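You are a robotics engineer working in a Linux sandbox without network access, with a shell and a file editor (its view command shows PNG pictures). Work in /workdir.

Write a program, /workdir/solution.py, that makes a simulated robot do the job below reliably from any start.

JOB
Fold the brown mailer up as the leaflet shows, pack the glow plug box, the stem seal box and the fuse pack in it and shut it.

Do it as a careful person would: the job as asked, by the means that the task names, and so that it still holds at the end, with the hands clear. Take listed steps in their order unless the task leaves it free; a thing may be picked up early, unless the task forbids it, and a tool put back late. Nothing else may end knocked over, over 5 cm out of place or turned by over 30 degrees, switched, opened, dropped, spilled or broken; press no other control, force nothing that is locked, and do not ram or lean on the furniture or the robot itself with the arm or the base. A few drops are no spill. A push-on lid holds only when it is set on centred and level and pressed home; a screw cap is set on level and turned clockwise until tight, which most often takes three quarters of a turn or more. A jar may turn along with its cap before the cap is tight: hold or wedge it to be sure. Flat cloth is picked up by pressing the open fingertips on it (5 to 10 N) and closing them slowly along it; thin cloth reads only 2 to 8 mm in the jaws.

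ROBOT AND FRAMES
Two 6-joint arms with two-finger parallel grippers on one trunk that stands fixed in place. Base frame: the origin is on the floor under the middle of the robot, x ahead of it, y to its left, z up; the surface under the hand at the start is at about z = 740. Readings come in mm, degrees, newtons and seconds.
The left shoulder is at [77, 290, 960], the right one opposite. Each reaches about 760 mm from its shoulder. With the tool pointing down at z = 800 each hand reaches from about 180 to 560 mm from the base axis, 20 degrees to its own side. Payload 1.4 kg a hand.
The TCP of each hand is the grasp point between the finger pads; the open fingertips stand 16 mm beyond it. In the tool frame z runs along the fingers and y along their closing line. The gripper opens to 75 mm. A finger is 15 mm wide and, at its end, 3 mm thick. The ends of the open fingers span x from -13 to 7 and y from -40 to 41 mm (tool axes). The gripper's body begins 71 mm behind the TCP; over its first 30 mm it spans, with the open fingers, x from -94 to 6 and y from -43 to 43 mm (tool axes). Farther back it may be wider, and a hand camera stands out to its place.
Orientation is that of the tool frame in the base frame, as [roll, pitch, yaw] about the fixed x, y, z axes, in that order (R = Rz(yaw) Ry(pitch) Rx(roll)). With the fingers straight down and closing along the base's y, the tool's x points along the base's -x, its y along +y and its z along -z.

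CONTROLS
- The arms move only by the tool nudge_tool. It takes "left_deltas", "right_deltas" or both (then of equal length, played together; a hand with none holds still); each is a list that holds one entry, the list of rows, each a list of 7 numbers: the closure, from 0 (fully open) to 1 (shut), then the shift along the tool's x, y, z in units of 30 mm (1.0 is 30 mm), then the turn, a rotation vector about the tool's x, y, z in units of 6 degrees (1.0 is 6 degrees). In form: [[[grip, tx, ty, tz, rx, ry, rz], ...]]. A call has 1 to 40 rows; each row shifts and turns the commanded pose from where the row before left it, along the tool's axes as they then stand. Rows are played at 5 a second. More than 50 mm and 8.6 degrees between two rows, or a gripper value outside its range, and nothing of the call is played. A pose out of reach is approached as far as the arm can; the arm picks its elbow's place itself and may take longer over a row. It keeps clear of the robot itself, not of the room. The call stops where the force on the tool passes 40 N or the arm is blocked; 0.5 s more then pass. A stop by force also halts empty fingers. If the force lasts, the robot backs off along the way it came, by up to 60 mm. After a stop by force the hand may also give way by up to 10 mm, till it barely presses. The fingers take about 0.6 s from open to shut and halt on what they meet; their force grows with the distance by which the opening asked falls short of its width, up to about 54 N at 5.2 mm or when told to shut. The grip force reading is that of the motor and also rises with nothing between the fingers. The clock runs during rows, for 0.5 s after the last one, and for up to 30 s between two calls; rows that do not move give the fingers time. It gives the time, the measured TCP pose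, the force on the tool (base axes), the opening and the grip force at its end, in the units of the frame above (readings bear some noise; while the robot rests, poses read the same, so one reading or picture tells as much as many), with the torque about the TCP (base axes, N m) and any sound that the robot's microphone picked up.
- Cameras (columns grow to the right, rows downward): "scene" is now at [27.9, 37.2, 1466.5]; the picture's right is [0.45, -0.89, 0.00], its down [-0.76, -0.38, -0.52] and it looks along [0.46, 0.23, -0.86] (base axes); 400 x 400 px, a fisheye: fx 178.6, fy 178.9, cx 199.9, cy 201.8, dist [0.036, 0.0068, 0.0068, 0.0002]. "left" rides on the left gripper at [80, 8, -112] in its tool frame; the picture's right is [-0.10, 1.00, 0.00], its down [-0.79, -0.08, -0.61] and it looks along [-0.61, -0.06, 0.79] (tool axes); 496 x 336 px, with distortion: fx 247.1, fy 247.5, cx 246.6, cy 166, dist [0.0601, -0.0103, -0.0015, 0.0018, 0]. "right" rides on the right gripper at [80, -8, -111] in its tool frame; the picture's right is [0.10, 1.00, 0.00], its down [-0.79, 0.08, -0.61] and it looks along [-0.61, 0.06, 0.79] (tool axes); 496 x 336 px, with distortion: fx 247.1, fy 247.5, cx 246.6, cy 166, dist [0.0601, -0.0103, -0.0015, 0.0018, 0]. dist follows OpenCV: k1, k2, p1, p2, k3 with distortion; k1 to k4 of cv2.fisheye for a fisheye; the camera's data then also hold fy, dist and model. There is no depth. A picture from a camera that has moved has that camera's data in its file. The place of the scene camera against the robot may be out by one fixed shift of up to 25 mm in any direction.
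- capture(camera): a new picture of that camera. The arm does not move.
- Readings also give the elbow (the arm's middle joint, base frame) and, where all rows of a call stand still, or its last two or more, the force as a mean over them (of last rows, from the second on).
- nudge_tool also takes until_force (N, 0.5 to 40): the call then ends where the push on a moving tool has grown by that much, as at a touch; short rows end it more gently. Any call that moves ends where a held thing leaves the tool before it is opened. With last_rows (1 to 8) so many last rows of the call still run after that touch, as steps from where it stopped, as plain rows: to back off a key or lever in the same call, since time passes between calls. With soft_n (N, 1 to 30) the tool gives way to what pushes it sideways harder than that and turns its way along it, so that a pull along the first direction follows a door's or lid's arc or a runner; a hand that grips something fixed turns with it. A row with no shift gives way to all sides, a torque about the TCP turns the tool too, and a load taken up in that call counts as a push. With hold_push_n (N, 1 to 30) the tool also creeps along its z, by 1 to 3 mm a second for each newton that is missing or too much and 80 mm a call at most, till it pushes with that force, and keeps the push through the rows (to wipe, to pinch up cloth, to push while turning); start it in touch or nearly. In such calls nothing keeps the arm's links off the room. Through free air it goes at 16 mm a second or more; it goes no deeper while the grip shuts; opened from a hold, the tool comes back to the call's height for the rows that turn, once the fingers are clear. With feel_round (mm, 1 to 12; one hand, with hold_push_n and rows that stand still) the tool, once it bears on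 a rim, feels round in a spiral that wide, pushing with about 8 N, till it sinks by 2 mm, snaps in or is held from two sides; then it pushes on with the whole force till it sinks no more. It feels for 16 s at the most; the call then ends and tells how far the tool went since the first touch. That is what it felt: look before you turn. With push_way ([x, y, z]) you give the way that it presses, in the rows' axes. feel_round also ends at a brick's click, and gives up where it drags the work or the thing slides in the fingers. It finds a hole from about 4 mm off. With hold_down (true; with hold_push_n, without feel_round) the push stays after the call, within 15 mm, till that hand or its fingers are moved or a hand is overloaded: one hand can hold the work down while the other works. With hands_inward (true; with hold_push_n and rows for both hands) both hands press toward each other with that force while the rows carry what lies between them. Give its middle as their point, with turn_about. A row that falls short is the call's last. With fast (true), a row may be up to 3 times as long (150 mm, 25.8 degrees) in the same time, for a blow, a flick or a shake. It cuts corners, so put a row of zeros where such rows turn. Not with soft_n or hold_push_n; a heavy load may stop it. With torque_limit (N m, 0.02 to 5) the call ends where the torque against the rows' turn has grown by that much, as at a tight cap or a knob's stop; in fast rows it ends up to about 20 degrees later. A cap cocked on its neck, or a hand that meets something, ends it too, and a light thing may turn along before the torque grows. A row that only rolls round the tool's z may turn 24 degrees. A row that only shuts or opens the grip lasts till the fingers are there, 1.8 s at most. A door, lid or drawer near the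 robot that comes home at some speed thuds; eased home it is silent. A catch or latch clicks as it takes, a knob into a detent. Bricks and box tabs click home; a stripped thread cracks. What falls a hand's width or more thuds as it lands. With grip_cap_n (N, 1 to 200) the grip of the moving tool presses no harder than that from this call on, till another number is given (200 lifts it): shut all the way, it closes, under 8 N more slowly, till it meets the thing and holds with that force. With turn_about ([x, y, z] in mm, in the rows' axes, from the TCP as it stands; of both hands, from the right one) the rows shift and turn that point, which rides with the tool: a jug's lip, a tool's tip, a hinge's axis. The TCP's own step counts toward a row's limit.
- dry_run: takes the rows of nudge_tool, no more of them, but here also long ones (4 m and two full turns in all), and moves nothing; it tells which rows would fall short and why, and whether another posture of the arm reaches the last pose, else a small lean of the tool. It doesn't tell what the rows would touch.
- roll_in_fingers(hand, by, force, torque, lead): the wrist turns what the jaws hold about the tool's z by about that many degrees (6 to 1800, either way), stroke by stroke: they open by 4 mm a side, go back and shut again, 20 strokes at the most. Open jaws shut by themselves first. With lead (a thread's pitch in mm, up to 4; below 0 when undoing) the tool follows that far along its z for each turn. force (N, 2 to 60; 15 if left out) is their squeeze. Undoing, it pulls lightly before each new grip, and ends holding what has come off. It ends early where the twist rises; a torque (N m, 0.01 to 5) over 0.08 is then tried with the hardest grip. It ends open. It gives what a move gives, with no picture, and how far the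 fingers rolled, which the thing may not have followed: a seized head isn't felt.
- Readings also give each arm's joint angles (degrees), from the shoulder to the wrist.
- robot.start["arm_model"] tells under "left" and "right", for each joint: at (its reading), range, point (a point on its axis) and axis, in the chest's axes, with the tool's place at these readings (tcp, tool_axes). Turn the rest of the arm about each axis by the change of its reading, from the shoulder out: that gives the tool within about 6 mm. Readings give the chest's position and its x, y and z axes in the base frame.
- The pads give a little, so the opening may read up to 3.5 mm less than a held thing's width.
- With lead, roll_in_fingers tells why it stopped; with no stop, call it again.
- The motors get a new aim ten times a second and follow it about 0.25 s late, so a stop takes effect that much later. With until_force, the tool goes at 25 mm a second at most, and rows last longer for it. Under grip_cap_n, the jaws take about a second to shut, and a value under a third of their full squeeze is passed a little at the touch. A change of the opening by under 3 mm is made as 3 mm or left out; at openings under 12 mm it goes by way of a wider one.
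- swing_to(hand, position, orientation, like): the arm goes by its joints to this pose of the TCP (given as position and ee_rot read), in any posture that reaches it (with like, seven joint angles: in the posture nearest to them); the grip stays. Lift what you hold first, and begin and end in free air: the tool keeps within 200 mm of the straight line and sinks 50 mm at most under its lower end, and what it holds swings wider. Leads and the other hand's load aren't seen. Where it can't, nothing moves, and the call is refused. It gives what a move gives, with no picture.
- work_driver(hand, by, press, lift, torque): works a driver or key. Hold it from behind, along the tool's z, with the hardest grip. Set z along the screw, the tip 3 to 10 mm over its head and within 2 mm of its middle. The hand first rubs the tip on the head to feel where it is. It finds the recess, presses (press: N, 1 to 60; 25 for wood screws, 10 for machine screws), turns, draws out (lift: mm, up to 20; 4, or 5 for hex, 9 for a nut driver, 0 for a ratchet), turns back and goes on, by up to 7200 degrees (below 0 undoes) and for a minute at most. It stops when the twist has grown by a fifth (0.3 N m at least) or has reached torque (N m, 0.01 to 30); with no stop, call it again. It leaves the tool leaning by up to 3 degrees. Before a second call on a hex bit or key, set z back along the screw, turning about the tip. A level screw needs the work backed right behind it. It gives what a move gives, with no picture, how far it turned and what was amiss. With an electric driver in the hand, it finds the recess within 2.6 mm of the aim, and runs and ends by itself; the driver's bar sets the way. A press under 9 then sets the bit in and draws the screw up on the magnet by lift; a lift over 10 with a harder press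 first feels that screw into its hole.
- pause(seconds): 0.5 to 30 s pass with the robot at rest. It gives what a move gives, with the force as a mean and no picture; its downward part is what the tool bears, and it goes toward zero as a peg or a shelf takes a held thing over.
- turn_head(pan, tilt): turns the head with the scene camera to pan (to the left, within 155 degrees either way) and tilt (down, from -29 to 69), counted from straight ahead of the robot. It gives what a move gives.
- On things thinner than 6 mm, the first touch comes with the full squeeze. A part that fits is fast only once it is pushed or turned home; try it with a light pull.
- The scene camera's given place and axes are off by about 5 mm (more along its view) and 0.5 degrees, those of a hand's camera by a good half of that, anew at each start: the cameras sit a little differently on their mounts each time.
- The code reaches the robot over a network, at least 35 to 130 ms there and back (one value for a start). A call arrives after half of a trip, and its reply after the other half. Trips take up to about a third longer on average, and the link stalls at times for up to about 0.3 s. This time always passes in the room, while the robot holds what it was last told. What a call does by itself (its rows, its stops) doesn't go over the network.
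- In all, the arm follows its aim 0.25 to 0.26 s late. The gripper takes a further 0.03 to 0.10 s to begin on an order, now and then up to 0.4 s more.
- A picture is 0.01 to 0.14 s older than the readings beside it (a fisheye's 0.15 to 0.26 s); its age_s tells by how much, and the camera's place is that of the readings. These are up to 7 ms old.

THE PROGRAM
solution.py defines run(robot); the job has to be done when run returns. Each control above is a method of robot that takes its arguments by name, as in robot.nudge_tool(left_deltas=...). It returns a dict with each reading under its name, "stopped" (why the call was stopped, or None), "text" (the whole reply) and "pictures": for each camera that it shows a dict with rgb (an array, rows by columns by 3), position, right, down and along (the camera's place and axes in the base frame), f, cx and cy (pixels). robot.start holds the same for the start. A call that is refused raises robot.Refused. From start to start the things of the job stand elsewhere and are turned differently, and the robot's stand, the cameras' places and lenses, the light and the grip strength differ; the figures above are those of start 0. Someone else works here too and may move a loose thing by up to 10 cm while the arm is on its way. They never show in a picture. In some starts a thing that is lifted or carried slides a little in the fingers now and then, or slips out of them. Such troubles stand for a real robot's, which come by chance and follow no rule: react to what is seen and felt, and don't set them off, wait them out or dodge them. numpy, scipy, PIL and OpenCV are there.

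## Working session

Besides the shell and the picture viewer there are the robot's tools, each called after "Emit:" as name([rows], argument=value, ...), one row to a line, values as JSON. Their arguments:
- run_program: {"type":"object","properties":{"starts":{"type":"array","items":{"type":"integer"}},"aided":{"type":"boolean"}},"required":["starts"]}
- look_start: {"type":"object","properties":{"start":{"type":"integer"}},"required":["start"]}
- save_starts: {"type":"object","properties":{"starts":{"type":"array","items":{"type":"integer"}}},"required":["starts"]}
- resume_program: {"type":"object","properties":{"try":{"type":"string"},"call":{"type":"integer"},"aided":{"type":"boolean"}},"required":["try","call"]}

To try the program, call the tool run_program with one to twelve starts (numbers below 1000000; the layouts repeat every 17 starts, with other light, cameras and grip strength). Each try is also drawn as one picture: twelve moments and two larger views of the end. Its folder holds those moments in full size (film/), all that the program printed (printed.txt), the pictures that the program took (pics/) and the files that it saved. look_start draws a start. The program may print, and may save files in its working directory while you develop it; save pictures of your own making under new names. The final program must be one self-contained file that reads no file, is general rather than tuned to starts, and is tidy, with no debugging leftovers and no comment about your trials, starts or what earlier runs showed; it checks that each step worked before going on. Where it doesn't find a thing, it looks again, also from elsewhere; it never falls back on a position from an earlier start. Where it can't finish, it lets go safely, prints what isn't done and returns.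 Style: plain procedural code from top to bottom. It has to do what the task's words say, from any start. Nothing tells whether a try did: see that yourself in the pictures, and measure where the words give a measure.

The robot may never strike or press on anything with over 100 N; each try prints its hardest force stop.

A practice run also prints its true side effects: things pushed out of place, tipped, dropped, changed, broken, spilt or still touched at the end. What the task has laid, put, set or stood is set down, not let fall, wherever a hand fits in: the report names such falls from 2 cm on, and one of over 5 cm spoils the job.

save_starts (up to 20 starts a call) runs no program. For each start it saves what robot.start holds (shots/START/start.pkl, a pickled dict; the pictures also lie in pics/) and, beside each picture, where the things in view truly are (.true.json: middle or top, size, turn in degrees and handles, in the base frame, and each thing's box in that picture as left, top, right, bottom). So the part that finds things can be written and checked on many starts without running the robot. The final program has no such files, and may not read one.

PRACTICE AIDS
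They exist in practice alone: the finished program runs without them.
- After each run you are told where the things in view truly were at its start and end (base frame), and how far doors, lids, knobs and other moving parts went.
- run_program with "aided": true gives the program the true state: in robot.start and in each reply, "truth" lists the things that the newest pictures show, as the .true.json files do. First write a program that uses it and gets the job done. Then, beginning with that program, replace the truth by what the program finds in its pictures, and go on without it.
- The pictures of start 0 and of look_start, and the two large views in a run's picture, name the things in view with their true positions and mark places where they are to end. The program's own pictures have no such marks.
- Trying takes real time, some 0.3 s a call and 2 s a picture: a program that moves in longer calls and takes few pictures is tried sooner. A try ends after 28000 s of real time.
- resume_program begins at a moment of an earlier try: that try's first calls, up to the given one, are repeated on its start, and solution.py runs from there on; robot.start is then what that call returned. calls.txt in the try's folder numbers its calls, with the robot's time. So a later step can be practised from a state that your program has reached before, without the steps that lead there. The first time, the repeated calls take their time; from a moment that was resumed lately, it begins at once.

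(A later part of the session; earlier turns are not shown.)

Emit:
run_program(starts=[8,2,11], aided=true)

```text
start 8: the program ran to its end; ended at 98 s after 93 calls; force stops 0; side effects: none; picture: runs/024_start8/film.png
truly, at the start (base frame, mm): brown mailer middle [378.0, 36.0, 741.0], turned -103.0 degrees; glow plug box middle [445.0, 345.0, 748.0], turned -122.0 degrees; brown mailer inside top [382.0, 36.0, 743.0], turned -103.0 degrees; stem seal box middle [462.0, -306.0, 748.0], turned 48.0 degrees; fuse pack middle [590.0, -376.0, 748.0], turned -101.0 degrees; brown mailer front wall middle [283.0, 59.0, 741.0], turned to 0.0 degrees (shut 90.0, open 0.0); brown mailer left front ear middle [313.0, 183.0, 741.0], turned to -0.0 degrees (shut 90.0, open 0.0); brown mailer right front ear middle [255.0, -66.0, 741.0], turned to -0.0 degrees (shut 90.0, open 0.0); brown mailer left outer wall middle [410.0, 173.0, 741.0], turned to 0.0 degrees (shut 90.0, open 0.0); brown mailer left wall top middle [419.0, 212.0, 741.0], turned to 0.0 degrees (shut 90.0, open 0.0); brown mailer right outer wall middle [346.0, -100.0, 741.0], turned to 0.0 degrees (shut 90.0, open 0.0); brown mailer back wall middle [474.0, 14.0, 741.0], turned to -0.0 degrees (shut 90.0, open 0.0); brown mailer left inner wall middle [428.0, 250.0, 741.0], turned to 0.0 degrees (shut 90.0, open 0.0); brown mailer right wall top middle [337.0, -139.0, 741.0], turned to 0.0 degrees (shut 90.0, open 0.0); brown mailer left back ear middle [501.0, 139.0, 741.0], turned to 0.0 degrees (shut 90.0, open 0.0); brown mailer right back ear middle [443.0, -110.0, 741.0], turned to 0.0 degrees (shut 90.0, open 0.0)
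truly, at the end (base frame, mm): brown mailer middle [378.0, 36.0, 741.0], turned -103.0 degrees; glow plug box middle [445.0, 345.0, 748.0], turned -122.0 degrees; brown mailer inside top [382.0, 36.0, 743.0], turned -103.0 degrees; stem seal box middle [462.0, -306.0, 748.0], turned 48.0 degrees; fuse pack middle [590.0, -376.0, 748.0], turned -101.0 degrees; brown mailer left inner wall middle [428.0, 250.0, 741.0], turned to 0.0 degrees (shut 90.0, open 0.0); brown mailer right inner wall middle [328.0, -177.0, 741.0], turned to 0.0 degrees (shut 90.0, open 0.0); brown mailer left front ear middle [313.0, 183.0, 741.0], turned to -0.0 degrees (shut 90.0, open 0.0); brown mailer right wall top middle [337.0, -139.0, 741.0], turned to 0.0 degrees (shut 90.0, open 0.0); brown mailer left outer wall middle [410.0, 173.0, 741.0], turned to 0.0 degrees (shut 90.0, open 0.0); brown mailer right outer wall middle [346.0, -100.0, 741.0], turned to 0.0 degrees (shut 90.0, open 0.0); brown mailer right back ear middle [443.0, -110.0, 741.0], turned to 0.0 degrees (shut 90.0, open 0.0); brown mailer right front ear middle [255.0, -66.0, 741.0], turned to -0.0 degrees (shut 90.0, open 0.0); brown mailer left back ear middle [501.0, 139.0, 741.0], turned to 0.0 degrees (shut 90.0, open 0.0); brown mailer front wall middle [283.0, 59.0, 741.0], turned to 0.0 degrees (shut 90.0, open 0.0); brown mailer right lid wing middle [541.0, -124.0, 741.0], turned to 0.0 degrees (shut 90.0, open 0.0)
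truly, parts that move: brown mailer front wall turns from 90 (shut) to 0 (open) degrees: 0 at the start, 0 to 0 on the way, 0 at the end; brown mailer left front ear turns from 90 (shut) to 0 (open) degrees: -0 at the start, -0 to -0 on the way, -0 at the end; brown mailer right front ear turns from 90 (shut) to 0 (open) degrees: -0 at the start, -0 to -0 on the way, -0 at the end; brown mailer left outer wall turns from 90 (shut) to 0 (open) degrees: 0 at the start, 0 to 0 on the way, 0 at the end; brown mailer left wall top turns from 90 (shut) to 0 (open) degrees: 0 at the start, 0 to 0 on the way, 0 at the end; brown mailer right outer wall turns from 90 (shut) to 0 (open) degrees: 0 at the start, 0 to 0 on the way, 0 at the end; brown mailer back wall turns from 90 (shut) to 0 (open) degrees: -0 at the start, -0 to -0 on the way, -0 at the end; brown mailer left inner wall turns from 90 (shut) to 0 (open) degrees: 0 at the start, 0 to 0 on the way, 0 at the end

start 2: the program ran to its end; ended at 98 s after 93 calls; force stops 0; side effects: none; picture: runs/024_start2/film.png
truly, at the start (base frame, mm): brown mailer middle [395.0, 63.0, 741.0], turned -83.0 degrees; glow plug box middle [376.0, 465.0, 748.0], turned 153.0 degrees; brown mailer inside top [399.0, 63.0, 743.0], turned -83.0 degrees; stem seal box middle [296.0, -296.0, 748.0], turned -100.0 degrees; fuse pack middle [577.0, -160.0, 748.0], turned 160.0 degrees; brown mailer right front ear middle [314.0, -75.0, 741.0], turned to -0.0 degrees (shut 90.0, open 0.0); brown mailer right wall top middle [416.0, -116.0, 741.0], turned to 0.0 degrees (shut 90.0, open 0.0); brown mailer right inner wall middle [420.0, -155.0, 741.0], turned to 0.0 degrees (shut 90.0, open 0.0);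 brown mailer right outer wall middle [411.0, -76.0, 741.0], turned to -0.0 degrees (shut 90.0, open 0.0); brown mailer left front ear middle [284.0, 178.0, 741.0], turned to -0.0 degrees (shut 90.0, open 0.0); brown mailer front wall middle [298.0, 51.0, 741.0], turned to 0.0 degrees (shut 90.0, open 0.0); brown mailer left outer wall middle [378.0, 202.0, 741.0], turned to 0.0 degrees (shut 90.0, open 0.0); brown mailer left wall top middle [374.0, 241.0, 741.0], turned to 0.0 degrees (shut 90.0, open 0.0); brown mailer right back ear middle [506.0, -53.0, 741.0], turned to 0.0 degrees (shut 90.0, open 0.0); brown mailer left inner wall middle [369.0, 280.0, 741.0], turned to 0.0 degrees (shut 90.0, open 0.0); brown mailer left back ear middle [476.0, 201.0, 741.0], turned to 0.0 degrees (shut 90.0, open 0.0)
truly, at the end (base frame, mm): brown mailer middle [395.0, 63.0, 741.0], turned -83.0 degrees; glow plug box middle [376.0, 465.0, 748.0], turned 153.0 degrees; brown mailer inside top [399.0, 63.0, 743.0], turned -83.0 degrees; stem seal box middle [296.0, -296.0, 748.0], turned -100.0 degrees; fuse pack middle [577.0, -160.0, 748.0], turned 160.0 degrees; brown mailer left inner wall middle [369.0, 280.0, 741.0], turned to 0.0 degrees (shut 90.0, open 0.0); brown mailer left outer wall middle [378.0, 202.0, 741.0], turned to 0.0 degrees (shut 90.0, open 0.0); brown mailer left front ear middle [284.0, 178.0, 741.0], turned to -0.0 degrees (shut 90.0, open 0.0); brown mailer left back ear middle [476.0, 201.0, 741.0], turned to 0.0 degrees (shut 90.0, open 0.0); brown mailer right inner wall middle [420.0, -155.0, 741.0], turned to 0.0 degrees (shut 90.0, open 0.0); brown mailer right wall top middle [416.0, -116.0, 741.0], turned to 0.0 degrees (shut 90.0,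 open 0.0); brown mailer right front ear middle [314.0, -75.0, 741.0], turned to -0.0 degrees (shut 90.0, open 0.0); brown mailer left lid wing middle [574.0, 204.0, 741.0], turned to 0.0 degrees (shut 90.0, open 0.0); brown mailer right outer wall middle [411.0, -76.0, 741.0], turned to -0.0 degrees (shut 90.0, open 0.0); brown mailer front wall middle [298.0, 51.0, 741.0], turned to 0.0 degrees (shut 90.0, open 0.0); brown mailer back wall middle [492.0, 74.0, 741.0], turned to -0.0 degrees (shut 90.0, open 0.0)
truly, parts that move: brown mailer right front ear turns from 90 (shut) to 0 (open) degrees: -0 at the start, -0 to -0 on the way, -0 at the end; brown mailer right wall top turns from 90 (shut) to 0 (open) degrees: 0 at the start, 0 to 0 on the way, 0 at the end; brown mailer right inner wall turns from 90 (shut) to 0 (open) degrees: 0 at the start, 0 to 0 on the way, 0 at the end; brown mailer right outer wall turns from 90 (shut) to 0 (open) degrees: -0 at the start, -0 to -0 on the way, -0 at the end; brown mailer left front ear turns from 90 (shut) to 0 (open) degrees: -0 at the start, -0 to -0 on the way, -0 at the end; brown mailer front wall turns from 90 (shut) to 0 (open) degrees: 0 at the start, 0 to 0 on the way, 0 at the end; brown mailer left outer wall turns from 90 (shut) to 0 (open) degrees: 0 at the start, 0 to 0 on the way, 0 at the end; brown mailer left wall top turns from 90 (shut) to 0 (open) degrees: 0 at the start, 0 to 0 on the way, 0 at the end

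start 11: the program ran to its end; ended at 99 s after 93 calls; force stops 0; side effects: none; picture: runs/024_start11/film.png
truly, at the start (base frame, mm): brown mailer middle [442.0, -40.0, 741.0], turned -110.0 degrees; glow plug box middle [430.0, 303.0, 748.0], turned 161.0 degrees; brown mailer inside top [445.0, -42.0, 743.0], turned -110.0 degrees; stem seal box middle [295.0, -435.0, 748.0], turned 1.0 degrees; fuse pack middle [420.0, -378.0, 748.0], turned 25.0 degrees; brown mailer right inner wall middle [365.0, -246.0, 741.0], turned to 0.0 degrees (shut 90.0, open 0.0); brown mailer right wall top middle [379.0, -209.0, 741.0], turned to 0.0 degrees (shut 90.0, open 0.0); brown mailer right outer wall middle [393.0, -172.0, 741.0], turned to 0.0 degrees (shut 90.0, open 0.0); brown mailer right front ear middle [306.0, -126.0, 741.0], turned to -0.0 degrees (shut 90.0, open 0.0); brown mailer right back ear middle [488.0, -194.0, 741.0], turned to 0.0 degrees (shut 90.0, open 0.0); brown mailer right lid wing middle [582.0, -220.0, 741.0], turned to 0.0 degrees (shut 90.0, open 0.0); brown mailer front wall middle [350.0, -6.0, 741.0], turned to 0.0 degrees (shut 90.0, open 0.0); brown mailer back wall middle [534.0, -75.0, 741.0], turned to -0.0 degrees (shut 90.0, open 0.0); brown mailer lid middle [624.0, -108.0, 741.0], turned to -0.0 degrees (shut 90.0, open 0.0); brown mailer left front ear middle [396.0, 113.0, 741.0], turned to -0.0 degrees (shut 90.0, open 0.0); brown mailer left inner wall middle [518.0, 165.0, 741.0], turned to 0.0 degrees (shut 90.0, open 0.0)
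truly, at the end (base frame, mm): brown mailer middle [442.0, -40.0, 741.0], turned -110.0 degrees; glow plug box middle [430.0, 303.0, 748.0], turned 161.0 degrees; brown mailer inside top [445.0, -42.0, 743.0], turned -110.0 degrees; stem seal box middle [295.0, -435.0, 748.0], turned 1.0 degrees; fuse pack middle [420.0, -378.0, 748.0], turned 25.0 degrees; brown mailer right inner wall middle [365.0, -246.0, 741.0], turned to 0.0 degrees (shut 90.0, open 0.0); brown mailer right wall top middle [379.0, -209.0, 741.0], turned to 0.0 degrees (shut 90.0, open 0.0); brown mailer right outer wall middle [393.0, -172.0, 741.0], turned to 0.0 degrees (shut 90.0, open 0.0); brown mailer right front ear middle [306.0, -126.0, 741.0], turned to -0.0 degrees (shut 90.0, open 0.0); brown mailer right back ear middle [488.0, -194.0, 741.0], turned to 0.0 degrees (shut 90.0, open 0.0); brown mailer left front ear middle [396.0, 113.0, 741.0], turned to -0.0 degrees (shut 90.0, open 0.0); brown mailer left inner wall middle [518.0, 165.0, 741.0], turned to 0.0 degrees (shut 90.0, open 0.0); brown mailer right lid wing middle [582.0, -220.0, 741.0], turned to 0.0 degrees (shut 90.0, open 0.0); brown mailer left wall top middle [504.0, 128.0, 741.0], turned to 0.0 degrees (shut 90.0, open 0.0); brown mailer left outer wall middle [490.0, 91.0, 741.0], turned to 0.0 degrees (shut 90.0, open 0.0); brown mailer front wall middle [350.0, -6.0, 741.0], turned to 0.0 degrees (shut 90.0, open 0.0)
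truly, parts that move: brown mailer right inner wall turns from 90 (shut) to 0 (open) degrees: 0 at the start, 0 to 0 on the way, 0 at the end; brown mailer right wall top turns from 90 (shut) to 0 (open) degrees: 0 at the start, 0 to 0 on the way, 0 at the end; brown mailer right outer wall turns from 90 (shut) to 0 (open) degrees: 0 at the start, 0 to 0 on the way, 0 at the end; brown mailer right front ear turns from 90 (shut) to 0 (open) degrees: -0 at the start, -0 to -0 on the way, -0 at the end; brown mailer right back ear turns from 90 (shut) to 0 (open) degrees: 0 at the start, 0 to 0 on the way, 0 at the end; brown mailer right lid wing turns from 90 (shut) to 0 (open) degrees: 0 at the start, 0 to 0 on the way, 0 at the end; brown mailer front wall turns from 90 (shut) to 0 (open) degrees: 0 at the start, 0 to 0 on the way, 0 at the end; brown mailer back wall turns from 90 (shut) to 0 (open) degrees: -0 at the start, -0 to -0 on the way, -0 at the end
```

```bash
cd /workdir && ls dev runs | head -100 && cat dev/lib1.py
```

```text
dev:
cam.py
exp_peel.py
fitk.py
kin.py
last.sh
lib0.py
lib1.py
mk.sh
mont.py

runs:
002_start1
003_start11
004_start11
005_start11
006_start0
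007_start0
008_start0
009_start0
010_start0
011_start0
012_start0
013_start0
014_start8
015_start8
016_start8
017_start8
018_start8
019_start8
020_start8
021_start8
022_start8
023_start8
024_start11
024_start2
024_start8
import numpy as np, json, os, sys, pickle, glob
from scipy.spatial.transform import Rotation as Rot
np.set_printoptions(precision=1,suppress=True,linewidth=200)
LOG=open('log.txt','w')
def log(*a):
    print(*a,file=LOG,flush=True)
def E(ax,a): return Rot.from_euler(ax,a,degrees=True).as_matrix()
DOWN=np.diag([-1.,1,-1])
HANDS=('left','right')
C={};G={};S={'n':0}
REC=[];KD=[]
SHORT={'front wall':'F','back wall':'B','lid':'lid','tuck flap':'tuck'}
for s in ('left','right'):
    for k,v in {'front ear':'fe','back ear':'be','outer wall':'o','wall top':'t','inner wall':'i','lid wing':'w'}.items(): SHORT[s+' '+k]=s[0].upper()+v
def pose(h,r=None):
    r=r or S['r']
    return np.array(r[h+'_position'],float), Rot.from_euler('xyz',r[h+'_ee_rot'],degrees=True).as_matrix()
def init(robot):
    S['robot']=robot;S['r']=robot.start
    if 'left_position' not in robot.start: S['r']=robot.pause(seconds=0.5)
    for h in HANDS:
        C[h]=pose(h);G[h]=float(np.clip(1-S['r'][h+'_opening']/75,0,1))
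        if G[h]>0.9: G[h]=1.
    setbox()
    S['am']=robot.start.get('arm_model') or pickle.load(open('/workdir/shots/0/start.pkl','rb'))['arm_model']
    if robot.start['t']>0:
        for f in sorted(glob.glob('/workdir/runs/*/state.pkl')):
            d=pickle.load(open(f,'rb')).get(key(robot.start))
            if d: C.update(d[0]);G.update(d[1]);S['box']=d[2];S['n']=d[3];log('resumed',f)
        setbox()
STATE={}
def key(r): return (r['t'],*r['left_position'],*r['right_position'])
def keep():
    STATE[key(S['r'])]=(dict(C),dict(G),S['box'],S['n'])
    pickle.dump(STATE,open('state.pkl','wb'))
J=[0,1,3,4,5,6];KJ=np.array([380,400,400,15,14,10.])
def fk(h,q):
    m=S['am'][h];R=np.eye(3);t=np.array([0,0,960.]);ax=[];pt=[]
    for i,j in enumerate(J):
        a=np.array(m['axis'][j]);p=np.array(m['point'][j])
        ax.append(R@a);pt.append(R@p+t)
        Q=Rot.from_rotvec(a*np.radians(q[i]-m['at'][j])).as_matrix()
        t=R@(p-Q@p)+t;R=R@Q
    return R@np.array(m['tcp'])+t,R@np.array(m['tool_axes']).T,np.array(ax),np.array(pt)
def ik(h,p,R):
    q=np.array([10,20,90,50,90,0.])
    for it in range(60):
        c,T,ax,pt=fk(h,q)
        e=np.r_[p-c,200*Rot.from_matrix(R@T.T).as_rotvec()]
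        if np.linalg.norm(e)<0.5: break
        Jm=np.vstack([np.cross(ax,c-pt).T,200*ax.T])
        d=np.linalg.solve(Jm.T@Jm+25*np.eye(6),Jm.T@e)
        q=q+np.degrees(d)*min(1,0.4/np.abs(d).max())
    return q
def loaded(h,w,F,pt=(0,0,16)):
    "the command that keeps pose w while the point pt pushes with F (box frame)"
    p,R,g=w;_,_,ax,jp=fk(h,ik(h,p,R));c=p+R@np.array(pt,float)
    dq=np.cross(ax,c-jp)@(S['box'][1]@np.array(F,float))/1000/KJ
    return p+dq@np.cross(ax,p-jp),Rot.from_rotvec(dq@ax).as_matrix()@R,g
def felt(h):
    "force that the tip exerts, from the joints' lag (box frame)"
    p,R=pose(h);c,_,ax,jp=fk(h,np.array(S['r'][h+'_joint angles'])[J])
    e=np.r_[C[h][0]-p,Rot.from_matrix(C[h][1]@R.T).as_rotvec()]
    dq=np.linalg.solve(np.vstack([np.cross(ax,c-jp).T,ax.T]),e)
    w=np.array([1,1,1,6,6,0.])
    return S['box'][1].T@np.linalg.lstsq(np.cross(ax,c+R@TIP-jp)/1000*w[:,None],KJ*dq*w,rcond=None)[0]
def ptB(h,pt):
    p,R=pose(h);return toB(p+R@np.array(pt,float))
def truth(name,r=None):
    return next((t for t in (r or S['r']).get('truth',[]) if t['name']==name),None)
def setbox(r=None):
    m=truth('brown mailer',r)
    if m: S['box']=(np.array([*m['centre'][:2],740.]),E('z',m['yaw']))
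def parts(r=None):
    r=r or S['r'];m=truth('brown mailer',r)
    s=' '.join(f"{SHORT[t['name'][13:]]}={t['now']:.0f}" for t in sorted(r.get('truth',[]),key=lambda t:t['name']) if 'now' in t and abs(t['now'])>1)
    return (f"box {m['centre']} {m['yaw']} tilt {m['tilt']} " if m else '')+s
def B(x,y,z): return S['box'][0]+S['box'][1]@np.array([x,y,z],float)
def toB(p): return S['box'][1].T@(p-S['box'][0])
def tool(yaw=0,pitch=0,roll=0):
    "orientation in the box frame: yaw 0 = slanted side toward +Y; pitch>0 points the fingers toward that side; roll>0 points them to the left of it"
    return S['box'][1]@E('z',90+yaw)@E('y',-pitch)@E('x',roll)@DOWN
TIP=np.array([0,0,16.])
def W(p,R,g=None,pt=TIP): return (B(*p)-R@np.array(pt,float),R,g)
def tipB(h):
    p,R=pose(h);return toB(p+R@TIP)
def move(step=30,ang=7,wait=0,tag='',**k):
    paths={h:k.pop(h) for h in HANDS if h in k}
    paths={h:(v if isinstance(v,list) else [v]) for h,v in paths.items()}
    m=max(len(v) for v in paths.values())
    seq={h:[(*C[h],G[h])] for h in paths}
    for i in range(m):
        tg={h:v[min(i,len(v)-1)] for h,v in paths.items()}
        n=1
        for h,(p,R,g) in tg.items():
            p0,R0,_=seq[h][-1]
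            n=max(n,int(np.ceil(np.linalg.norm(p-p0)/step-1e-6)),int(np.ceil(np.degrees(Rot.from_matrix(R0.T@R).magnitude())/ang-1e-6)))
        for h,(p,R,g) in tg.items():
            p0,R0,g0=seq[h][-1];rv=Rot.from_matrix(R0.T@R).as_rotvec()
            for j in range(1,n+1):
                Rj=R0@Rot.from_rotvec(rv*j/n).as_matrix()
                t=(p0+R0@TIP)*(1-j/n)+(p+R@TIP)*j/n
                seq[h].append((t-Rj@TIP,Rj,g0 if g is None else g))
    for h in paths: seq[h]+=[seq[h][-1]]*wait
    N=len(seq[h])-1
    for a in range(0,N,40):
        b=min(N,a+40);rows={}
        for h,s in seq.items():
            rows[h+'_deltas']=[[[float(s[i+1][2]),*map(float,s[i][1].T@(s[i+1][0]-s[i][0])/30),*map(float,np.degrees(Rot.from_matrix(s[i][1].T@s[i+1][1]).as_rotvec())/6)] for i in range(a,b)]]
        r=S['r']=S['robot'].nudge_tool(**rows,**k);S['n']+=1
        extra=[l for l in r['text'].split('\n') if not l.startswith(('t:','left_','right_','chest','head','left joints','right joints'))]
        bad=r['stopped'] or 'short by' in r['text']
        if not bad and not k:
            for h in paths: KD.append((h,seq[h][b][:2],pose(h),r[h+'_joint angles'],r[h+'_contact_force'],r[h+'_moment'],wait))
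            pickle.dump(KD,open('kd.pkl','wb'))
        for h in paths:
            C[h]=seq[h][b][:2];G[h]=seq[h][b][2]
            if bad or 'hold_push_n' in k or 'soft_n' in k: C[h]=pose(h)
        keep()
        if bad: break
    s=f"[{S['n']}] {r['t']} {tag} "
    for h in paths:
        s+=f"{h[0]} tip{tipB(h).round()} F{-(S['box'][1].T@r[h+'_contact_force']).round()} o{r[h+'_opening']:.0f} "
    log(s,'|',parts(),*extra)
    return r
def rel(h,d,g=None): return (C[h][0]+S['box'][1]@np.array(d,float),C[h][1],g)
def snap(cam):
    c=S['robot'].capture(camera=cam);S['n']+=1
    REC.append(dict(cam=cam,n=S['n'],pic=c['pictures'][cam],truth=c.get('truth'),r={k:v for k,v in S['r'].items() if k not in('pictures','truth')}))
    pickle.dump(REC,open('rec.pkl','wb'))
    log(f"[{S['n']}] snap",cam,parts(c))
    return c
def head(pan,tilt):
    S['r']=S['robot'].turn_head(pan=pan,tilt=tilt);S['n']+=1
def pause(t):
    S['r']=S['robot'].pause(seconds=t);S['n']+=1
    log(f"[{S['n']}] pause",*[f"{h[0]} tip{tipB(h)} F{S['box'][1].T@S['r'][h+'_contact_force']}" for h in HANDS],parts())
```

```bash
cd /workdir && cat dev/cam.py dev/kin.py dev/mk.sh dev/last.sh dev/mont.py dev/exp_peel.py; cat solution.py | tail -60
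```

```text
import numpy as np, cv2
from scipy.spatial.transform import Rotation as Rot
def cam_pose(pic):
    R=np.column_stack([pic['right'],pic['down'],pic['along']]).astype(float)
    u,_,v=np.linalg.svd(R)
    return np.array(pic['position'],float),u@v
def project(pic,P,pose=None):
    p,R=pose or cam_pose(pic)
    q=(np.asarray(P,float)-p)@R
    k=pic['dist']
    if pic['model']=='fisheye':
        r=np.hypot(q[...,0],q[...,1])+1e-9;t=np.arctan2(r,q[...,2]);t2=t*t
        s=t*(1+t2*(k[0]+t2*(k[1]+t2*(k[2]+t2*k[3]))))/r
        x,y=q[...,0]*s,q[...,1]*s
    else:
        z=np.maximum(q[...,2],1e-3);a,b=np.clip(q[...,0]/z,-1.6,1.6),np.clip(q[...,1]/z,-1.6,1.6);r2=a*a+b*b
        s=1+r2*(k[0]+r2*(k[1]+r2*k[4]))
        x=a*s+2*k[2]*a*b+k[3]*(r2+2*a*a);y=b*s+k[2]*(r2+2*b*b)+2*k[3]*a*b
    return np.stack([pic['f']*x+pic['cx'],pic['fy']*y+pic['cy']],-1)
def Rz(a): return Rot.from_euler('z',a,degrees=True).as_matrix()
def ortho(pic,c,yaw,pose=None,s=2,x=(-280,280),y=(-160,340),z=743):
    X,Y=np.meshgrid(np.arange(x[0],x[1],1/s),np.arange(y[1],y[0],-1/s))
    P=np.stack([X,Y,0*X],-1)@Rz(yaw).T+[c[0],c[1],z]
    uv=project(pic,P,pose).astype(np.float32)
    return cv2.remap(pic['rgb'],uv[...,0],uv[...,1],cv2.INTER_CUBIC)
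import numpy as np, pickle
from scipy.spatial.transform import Rotation as Rot
S0=pickle.load(open('/workdir/shots/0/start.pkl','rb'))
AM=S0['arm_model']; CH=np.array([0,0,960.])
J=[0,1,3,4,5,6]
def rodr(a,t):
    K=np.array([[0,-a[2],a[1]],[a[2],0,-a[0]],[-a[1],a[0],0]])
    return np.eye(3)+np.sin(t)*K+(1-np.cos(t))*K@K
def fk(h,q,full=False):
    m=AM[h];R=np.eye(3);t=CH.copy();ax=[];pt=[]
    for i,j in enumerate(J):
        a=np.array(m['axis'][j]);a/=np.linalg.norm(a);p=np.array(m['point'][j])
        ax.append(R@a);pt.append(R@p+t)
        Q=rodr(a,np.radians(q[i]-m['at'][j]))
        t=R@(p-Q@p)+t;R=R@Q
    p=R@np.array(m['tcp'])+t;T=R@np.array(m['tool_axes']).T
    return (p,T,np.array(ax),np.array(pt)) if full else (p,T)
LIM={h:np.array(AM[h]['range'])[J] for h in AM}
def ik(h,p,R,q=None):
    q=np.array([10,20,90,50,90,0.]) if q is None else np.array(q,float)
    for it in range(60):
        c,T,ax,pt=fk(h,q,True)
        e=np.r_[p-c,200*Rot.from_matrix(R@T.T).as_rotvec()]
        if np.linalg.norm(e)<0.05: break
        Jm=np.vstack([np.cross(ax,c-pt).T,200*ax.T])
        d=np.linalg.solve(Jm.T@Jm+25*np.eye(6),Jm.T@e)
        q=q+np.degrees(d)*min(1,0.4/np.abs(d).max())
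    q=(q+180)%360-180
    m=np.minimum(q-LIM[h][:,0],LIM[h][:,1]-q)
    return q,np.linalg.norm(e),m.min()
def E(ax,a): return Rot.from_euler(ax,a,degrees=True).as_matrix()
DOWN=np.diag([-1.,1,-1])
if __name__=='__main__':
    np.set_printoptions(precision=1,suppress=True,linewidth=150)
    for s in (1,5,9):
        S=pickle.load(open(f'/workdir/shots/{s}/start.pkl','rb'))
        for h in AM:
            p,T=fk(h,np.array(S[h+'_joint angles'])[J]);print(p-S[h+'_position'],Rot.from_matrix(T).as_euler('xyz',degrees=True),S[h+'_ee_rot'])
    for h in ['right']:
      for name,R in [('down',DOWN),('fwd30',E('y',-30)@DOWN),('back20',E('y',20)@DOWN),('back40',E('y',40)@DOWN),('in30',E('z',90)@E('y',-30)@DOWN),('in60',E('z',90)@E('y',-60)@DOWN),('out30 yaw90',E('z',90)@E('y',30)@DOWN),('yaw-90',E('z',-90)@DOWN),('yaw-90 in30',E('z',-90)@E('y',30)@DOWN),('yaw180',E('z',150)@DOWN)]:
        print(name)
        for z in (756,830,900):
          print(z,' | '.join(''.join('#' if (lambda r:r[1]<1 and r[2]>2)(ik(h,np.array([x,y,z]),R)) else '.' for x in range(200,701,50)) for y in (200,100,0,-100,-200,-300)))
#!/bin/bash
cat dev/lib1.py - > solution.py
#!/bin/bash
d=$(ls -d runs/*/ | sort -V | tail -1)
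cat ${d}log.txt | sed -E -e "s/box \[[^]]*\] -?[0-9.]+ //" -e 's/\.0\b//g; s/\. / /g; s/\.\]/]/g; s/  */ /g; s/\[ /[/g; s/the force on the tool changed by as much as was asked; the commanded pose now lies on the row.s line, as far along as the tool got/TOUCH/; s/tilt 0 //'
tail -5 ${d}printed.txt
import sys
from PIL import Image, ImageDraw
def mont(files,out,cols=2,scale=2,rot=0,crop=None,label=True):
    ims=[]
    for f in files:
        im=Image.open(f).convert('RGB')
        if rot and ('left' in f or 'right' in f): im=im.rotate(rot)
        if crop: im=im.crop(crop)
        im=im.resize((int(im.width*scale),int(im.height*scale)),Image.LANCZOS)
        if label: ImageDraw.Draw(im).text((4,4),f.split('/')[-1],fill=(255,0,255))
        ims.append(im)
    w=max(i.width for i in ims);h=max(i.height for i in ims)
    W=Image.new('RGB',(w*cols,h*((len(ims)+cols-1)//cols)))
    for i,x in enumerate(ims): W.paste(x,((i%cols)*w,(i//cols)*h))
    W.save(out)
if __name__=='__main__':
    import argparse
    a=argparse.ArgumentParser();a.add_argument('files',nargs='+');a.add_argument('-o',default='tmp/a.png');a.add_argument('-c',type=int,default=2);a.add_argument('-s',type=float,default=1);a.add_argument('-r',type=int,default=0);a.add_argument('--crop',default=None)
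    a=a.parse_args();mont(a.files,a.o,a.c,a.s,a.r,tuple(map(int,a.crop.split(','))) if a.crop else None)
def peel(h,R,pt,edge,out,r,H,Rh,Fr,angles):
    o='left' if h=='right' else 'right';g=1-30/75
    out=np.array([*out,0.]);edge=np.array([*edge,0.]);up=np.array([0,0,1.])
    move(**{h:W(edge+13*out+45*up,R,g,pt),o:W((*H,45),Rh,1)})
    move(**{h:W(edge+13*out+10*up,R,g,pt),o:W((*H,8),Rh,1)},wait=1,tag=f'--- Fr {Fr}')
    move(**{h:rel(h,(0,0,-25))},until_force=5,step=2)
    z=ptB(h,pt)[2];log('z',z)
    move(**{o:loaded(o,W((*H,0),Rh,1),out*Fr*0.4-16*up),h:loaded(h,W(edge+z*up,R,g,pt),-6*out,pt)},wait=1,step=5)
    c=ptB(h,pt);log('contact',c);c[2]=z
    def P(a,fr,ft):
        t=np.radians(a);e=out*np.cos(t)+up*np.sin(t);n=-out*np.sin(t)+up*np.cos(t)
        return loaded(h,W(c-r*out+r*e,R,g,pt),-fr*e+ft*n,pt)
    move(**{h:P(0,Fr,0)},step=5,wait=0)
    for a in angles:
        move(**{h:P(a,Fr,1)},wait=0);d=ptB(h,pt)-c;log('   ',a,d)
        if d@out<-r*(1-np.cos(np.radians(a)))-8: break
    move(**{h:W(edge+20*out+65*up,R,g,pt),o:W((*H,65),Rh,1)},wait=1)
def run(robot):
    init(robot)
    move(right=rel('right',(30,0,50)))
    peel('left',tool(-90,0,8),(0,-15,16),(-45,-134.5),(0,-1),73,(-10,25),tool(0,0,20),12,range(3,30,2))
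    peel('right',tool(0,0,10),(0,-15,16),(157,-92),(1,0),57,(0,-90),tool(0,0,-20),4,range(4,60,4))
    snap('scene')
                seq[h].append((t-Rj@TIP,Rj,g0 if g is None else g))
    for h in paths: seq[h]+=[seq[h][-1]]*wait
    N=len(seq[h])-1
    for a in range(0,N,40):
        b=min(N,a+40);rows={}
        for h,s in seq.items():
            rows[h+'_deltas']=[[[float(s[i+1][2]),*map(float,s[i][1].T@(s[i+1][0]-s[i][0])/30),*map(float,np.degrees(Rot.from_matrix(s[i][1].T@s[i+1][1]).as_rotvec())/6)] for i in range(a,b)]]
        r=S['r']=S['robot'].nudge_tool(**rows,**k);S['n']+=1
        extra=[l for l in r['text'].split('\n') if not l.startswith(('t:','left_','right_','chest','head','left joints','right joints'))]
        bad=r['stopped'] or 'short by' in r['text']
        if not bad and not k:
            for h in paths: KD.append((h,seq[h][b][:2],pose(h),r[h+'_joint angles'],r[h+'_contact_force'],r[h+'_moment'],wait))
            pickle.dump(KD,open('kd.pkl','wb'))
        for h in paths:
            C[h]=seq[h][b][:2];G[h]=seq[h][b][2]
            if bad or 'hold_push_n' in k or 'soft_n' in k: C[h]=pose(h)
        keep()
        if bad: break
    s=f"[{S['n']}] {r['t']} {tag} "
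    for h in paths:
        s+=f"{h[0]} tip{tipB(h).round()} F{-(S['box'][1].T@r[h+'_contact_force']).round()} o{r[h+'_opening']:.0f} "
    log(s,'|',parts(),*extra)
    return r
def rel(h,d,g=None): return (C[h][0]+S['box'][1]@np.array(d,float),C[h][1],g)
def snap(cam):
    c=S['robot'].capture(camera=cam);S['n']+=1
    REC.append(dict(cam=cam,n=S['n'],pic=c['pictures'][cam],truth=c.get('truth'),r={k:v for k,v in S['r'].items() if k not in('pictures','truth')}))
    pickle.dump(REC,open('rec.pkl','wb'))
    log(f"[{S['n']}] snap",cam,parts(c))
    return c
def head(pan,tilt):
    S['r']=S['robot'].turn_head(pan=pan,tilt=tilt);S['n']+=1
def pause(t):
    S['r']=S['robot'].pause(seconds=t);S['n']+=1
    log(f"[{S['n']}] pause",*[f"{h[0]} tip{tipB(h)} F{S['box'][1].T@S['r'][h+'_contact_force']}" for h in HANDS],parts())
def run(robot):
    init(robot)
    head(0,60)
    rng=np.random.default_rng(1)
    lim={h:np.array(S['am'][h]['range'])[J] for h in HANDS}
    park={h:(np.array([300,s*380,950.]),E('z',0)@DOWN,0.) for h,s in (('left',1),('right',-1))}
    move(left=park['left'],right=park['right'],wait=1);snap('scene')
    for h,s in (('left',1),('right',-1)):
        P=[]
        while len(P)<22:
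            R=E('z',-s*rng.uniform(-20,100))@E('y',-rng.uniform(-5,50))@E('x',rng.uniform(-45,45))@DOWN
            tip=np.array([rng.uniform(270,520),s*rng.uniform(-40,240),rng.uniform(790,900)]);p=tip-R@TIP
            q=ik(h,p,R);c,T,_,_=fk(h,q)
            if np.linalg.norm(c-p)>1 or np.minimum(q-lim[h][:,0],lim[h][:,1]-q).min()<6: continue
            cam=p+R@[80,0,-112];d=R@[-0.61,0,0.79]
            if cam[0]<250 or (p+R@[-44,0,-210])[0]<240 or d[2]>-0.4: continue
            if min((p+R@[x,y,-60])[2] for x in(-94,6) for y in(-63,63))<775: continue
            hit=toB(cam+d*(741-cam[2])/d[2])
            if np.hypot(*hit[:2])>150: continue
            P.append((p,R,q))
        q=np.array(S['r'][h+'_joint angles'])[J]
        while P:
            i=int(np.argmin([np.abs(x[2]-q).sum() for x in P]));p,R,q=P.pop(i)
            move(**{h:(p,R,float(len(P)%2)*0.6)},wait=2,step=40,ang=8);snap(h)
        move(**{h:park[h]})
```

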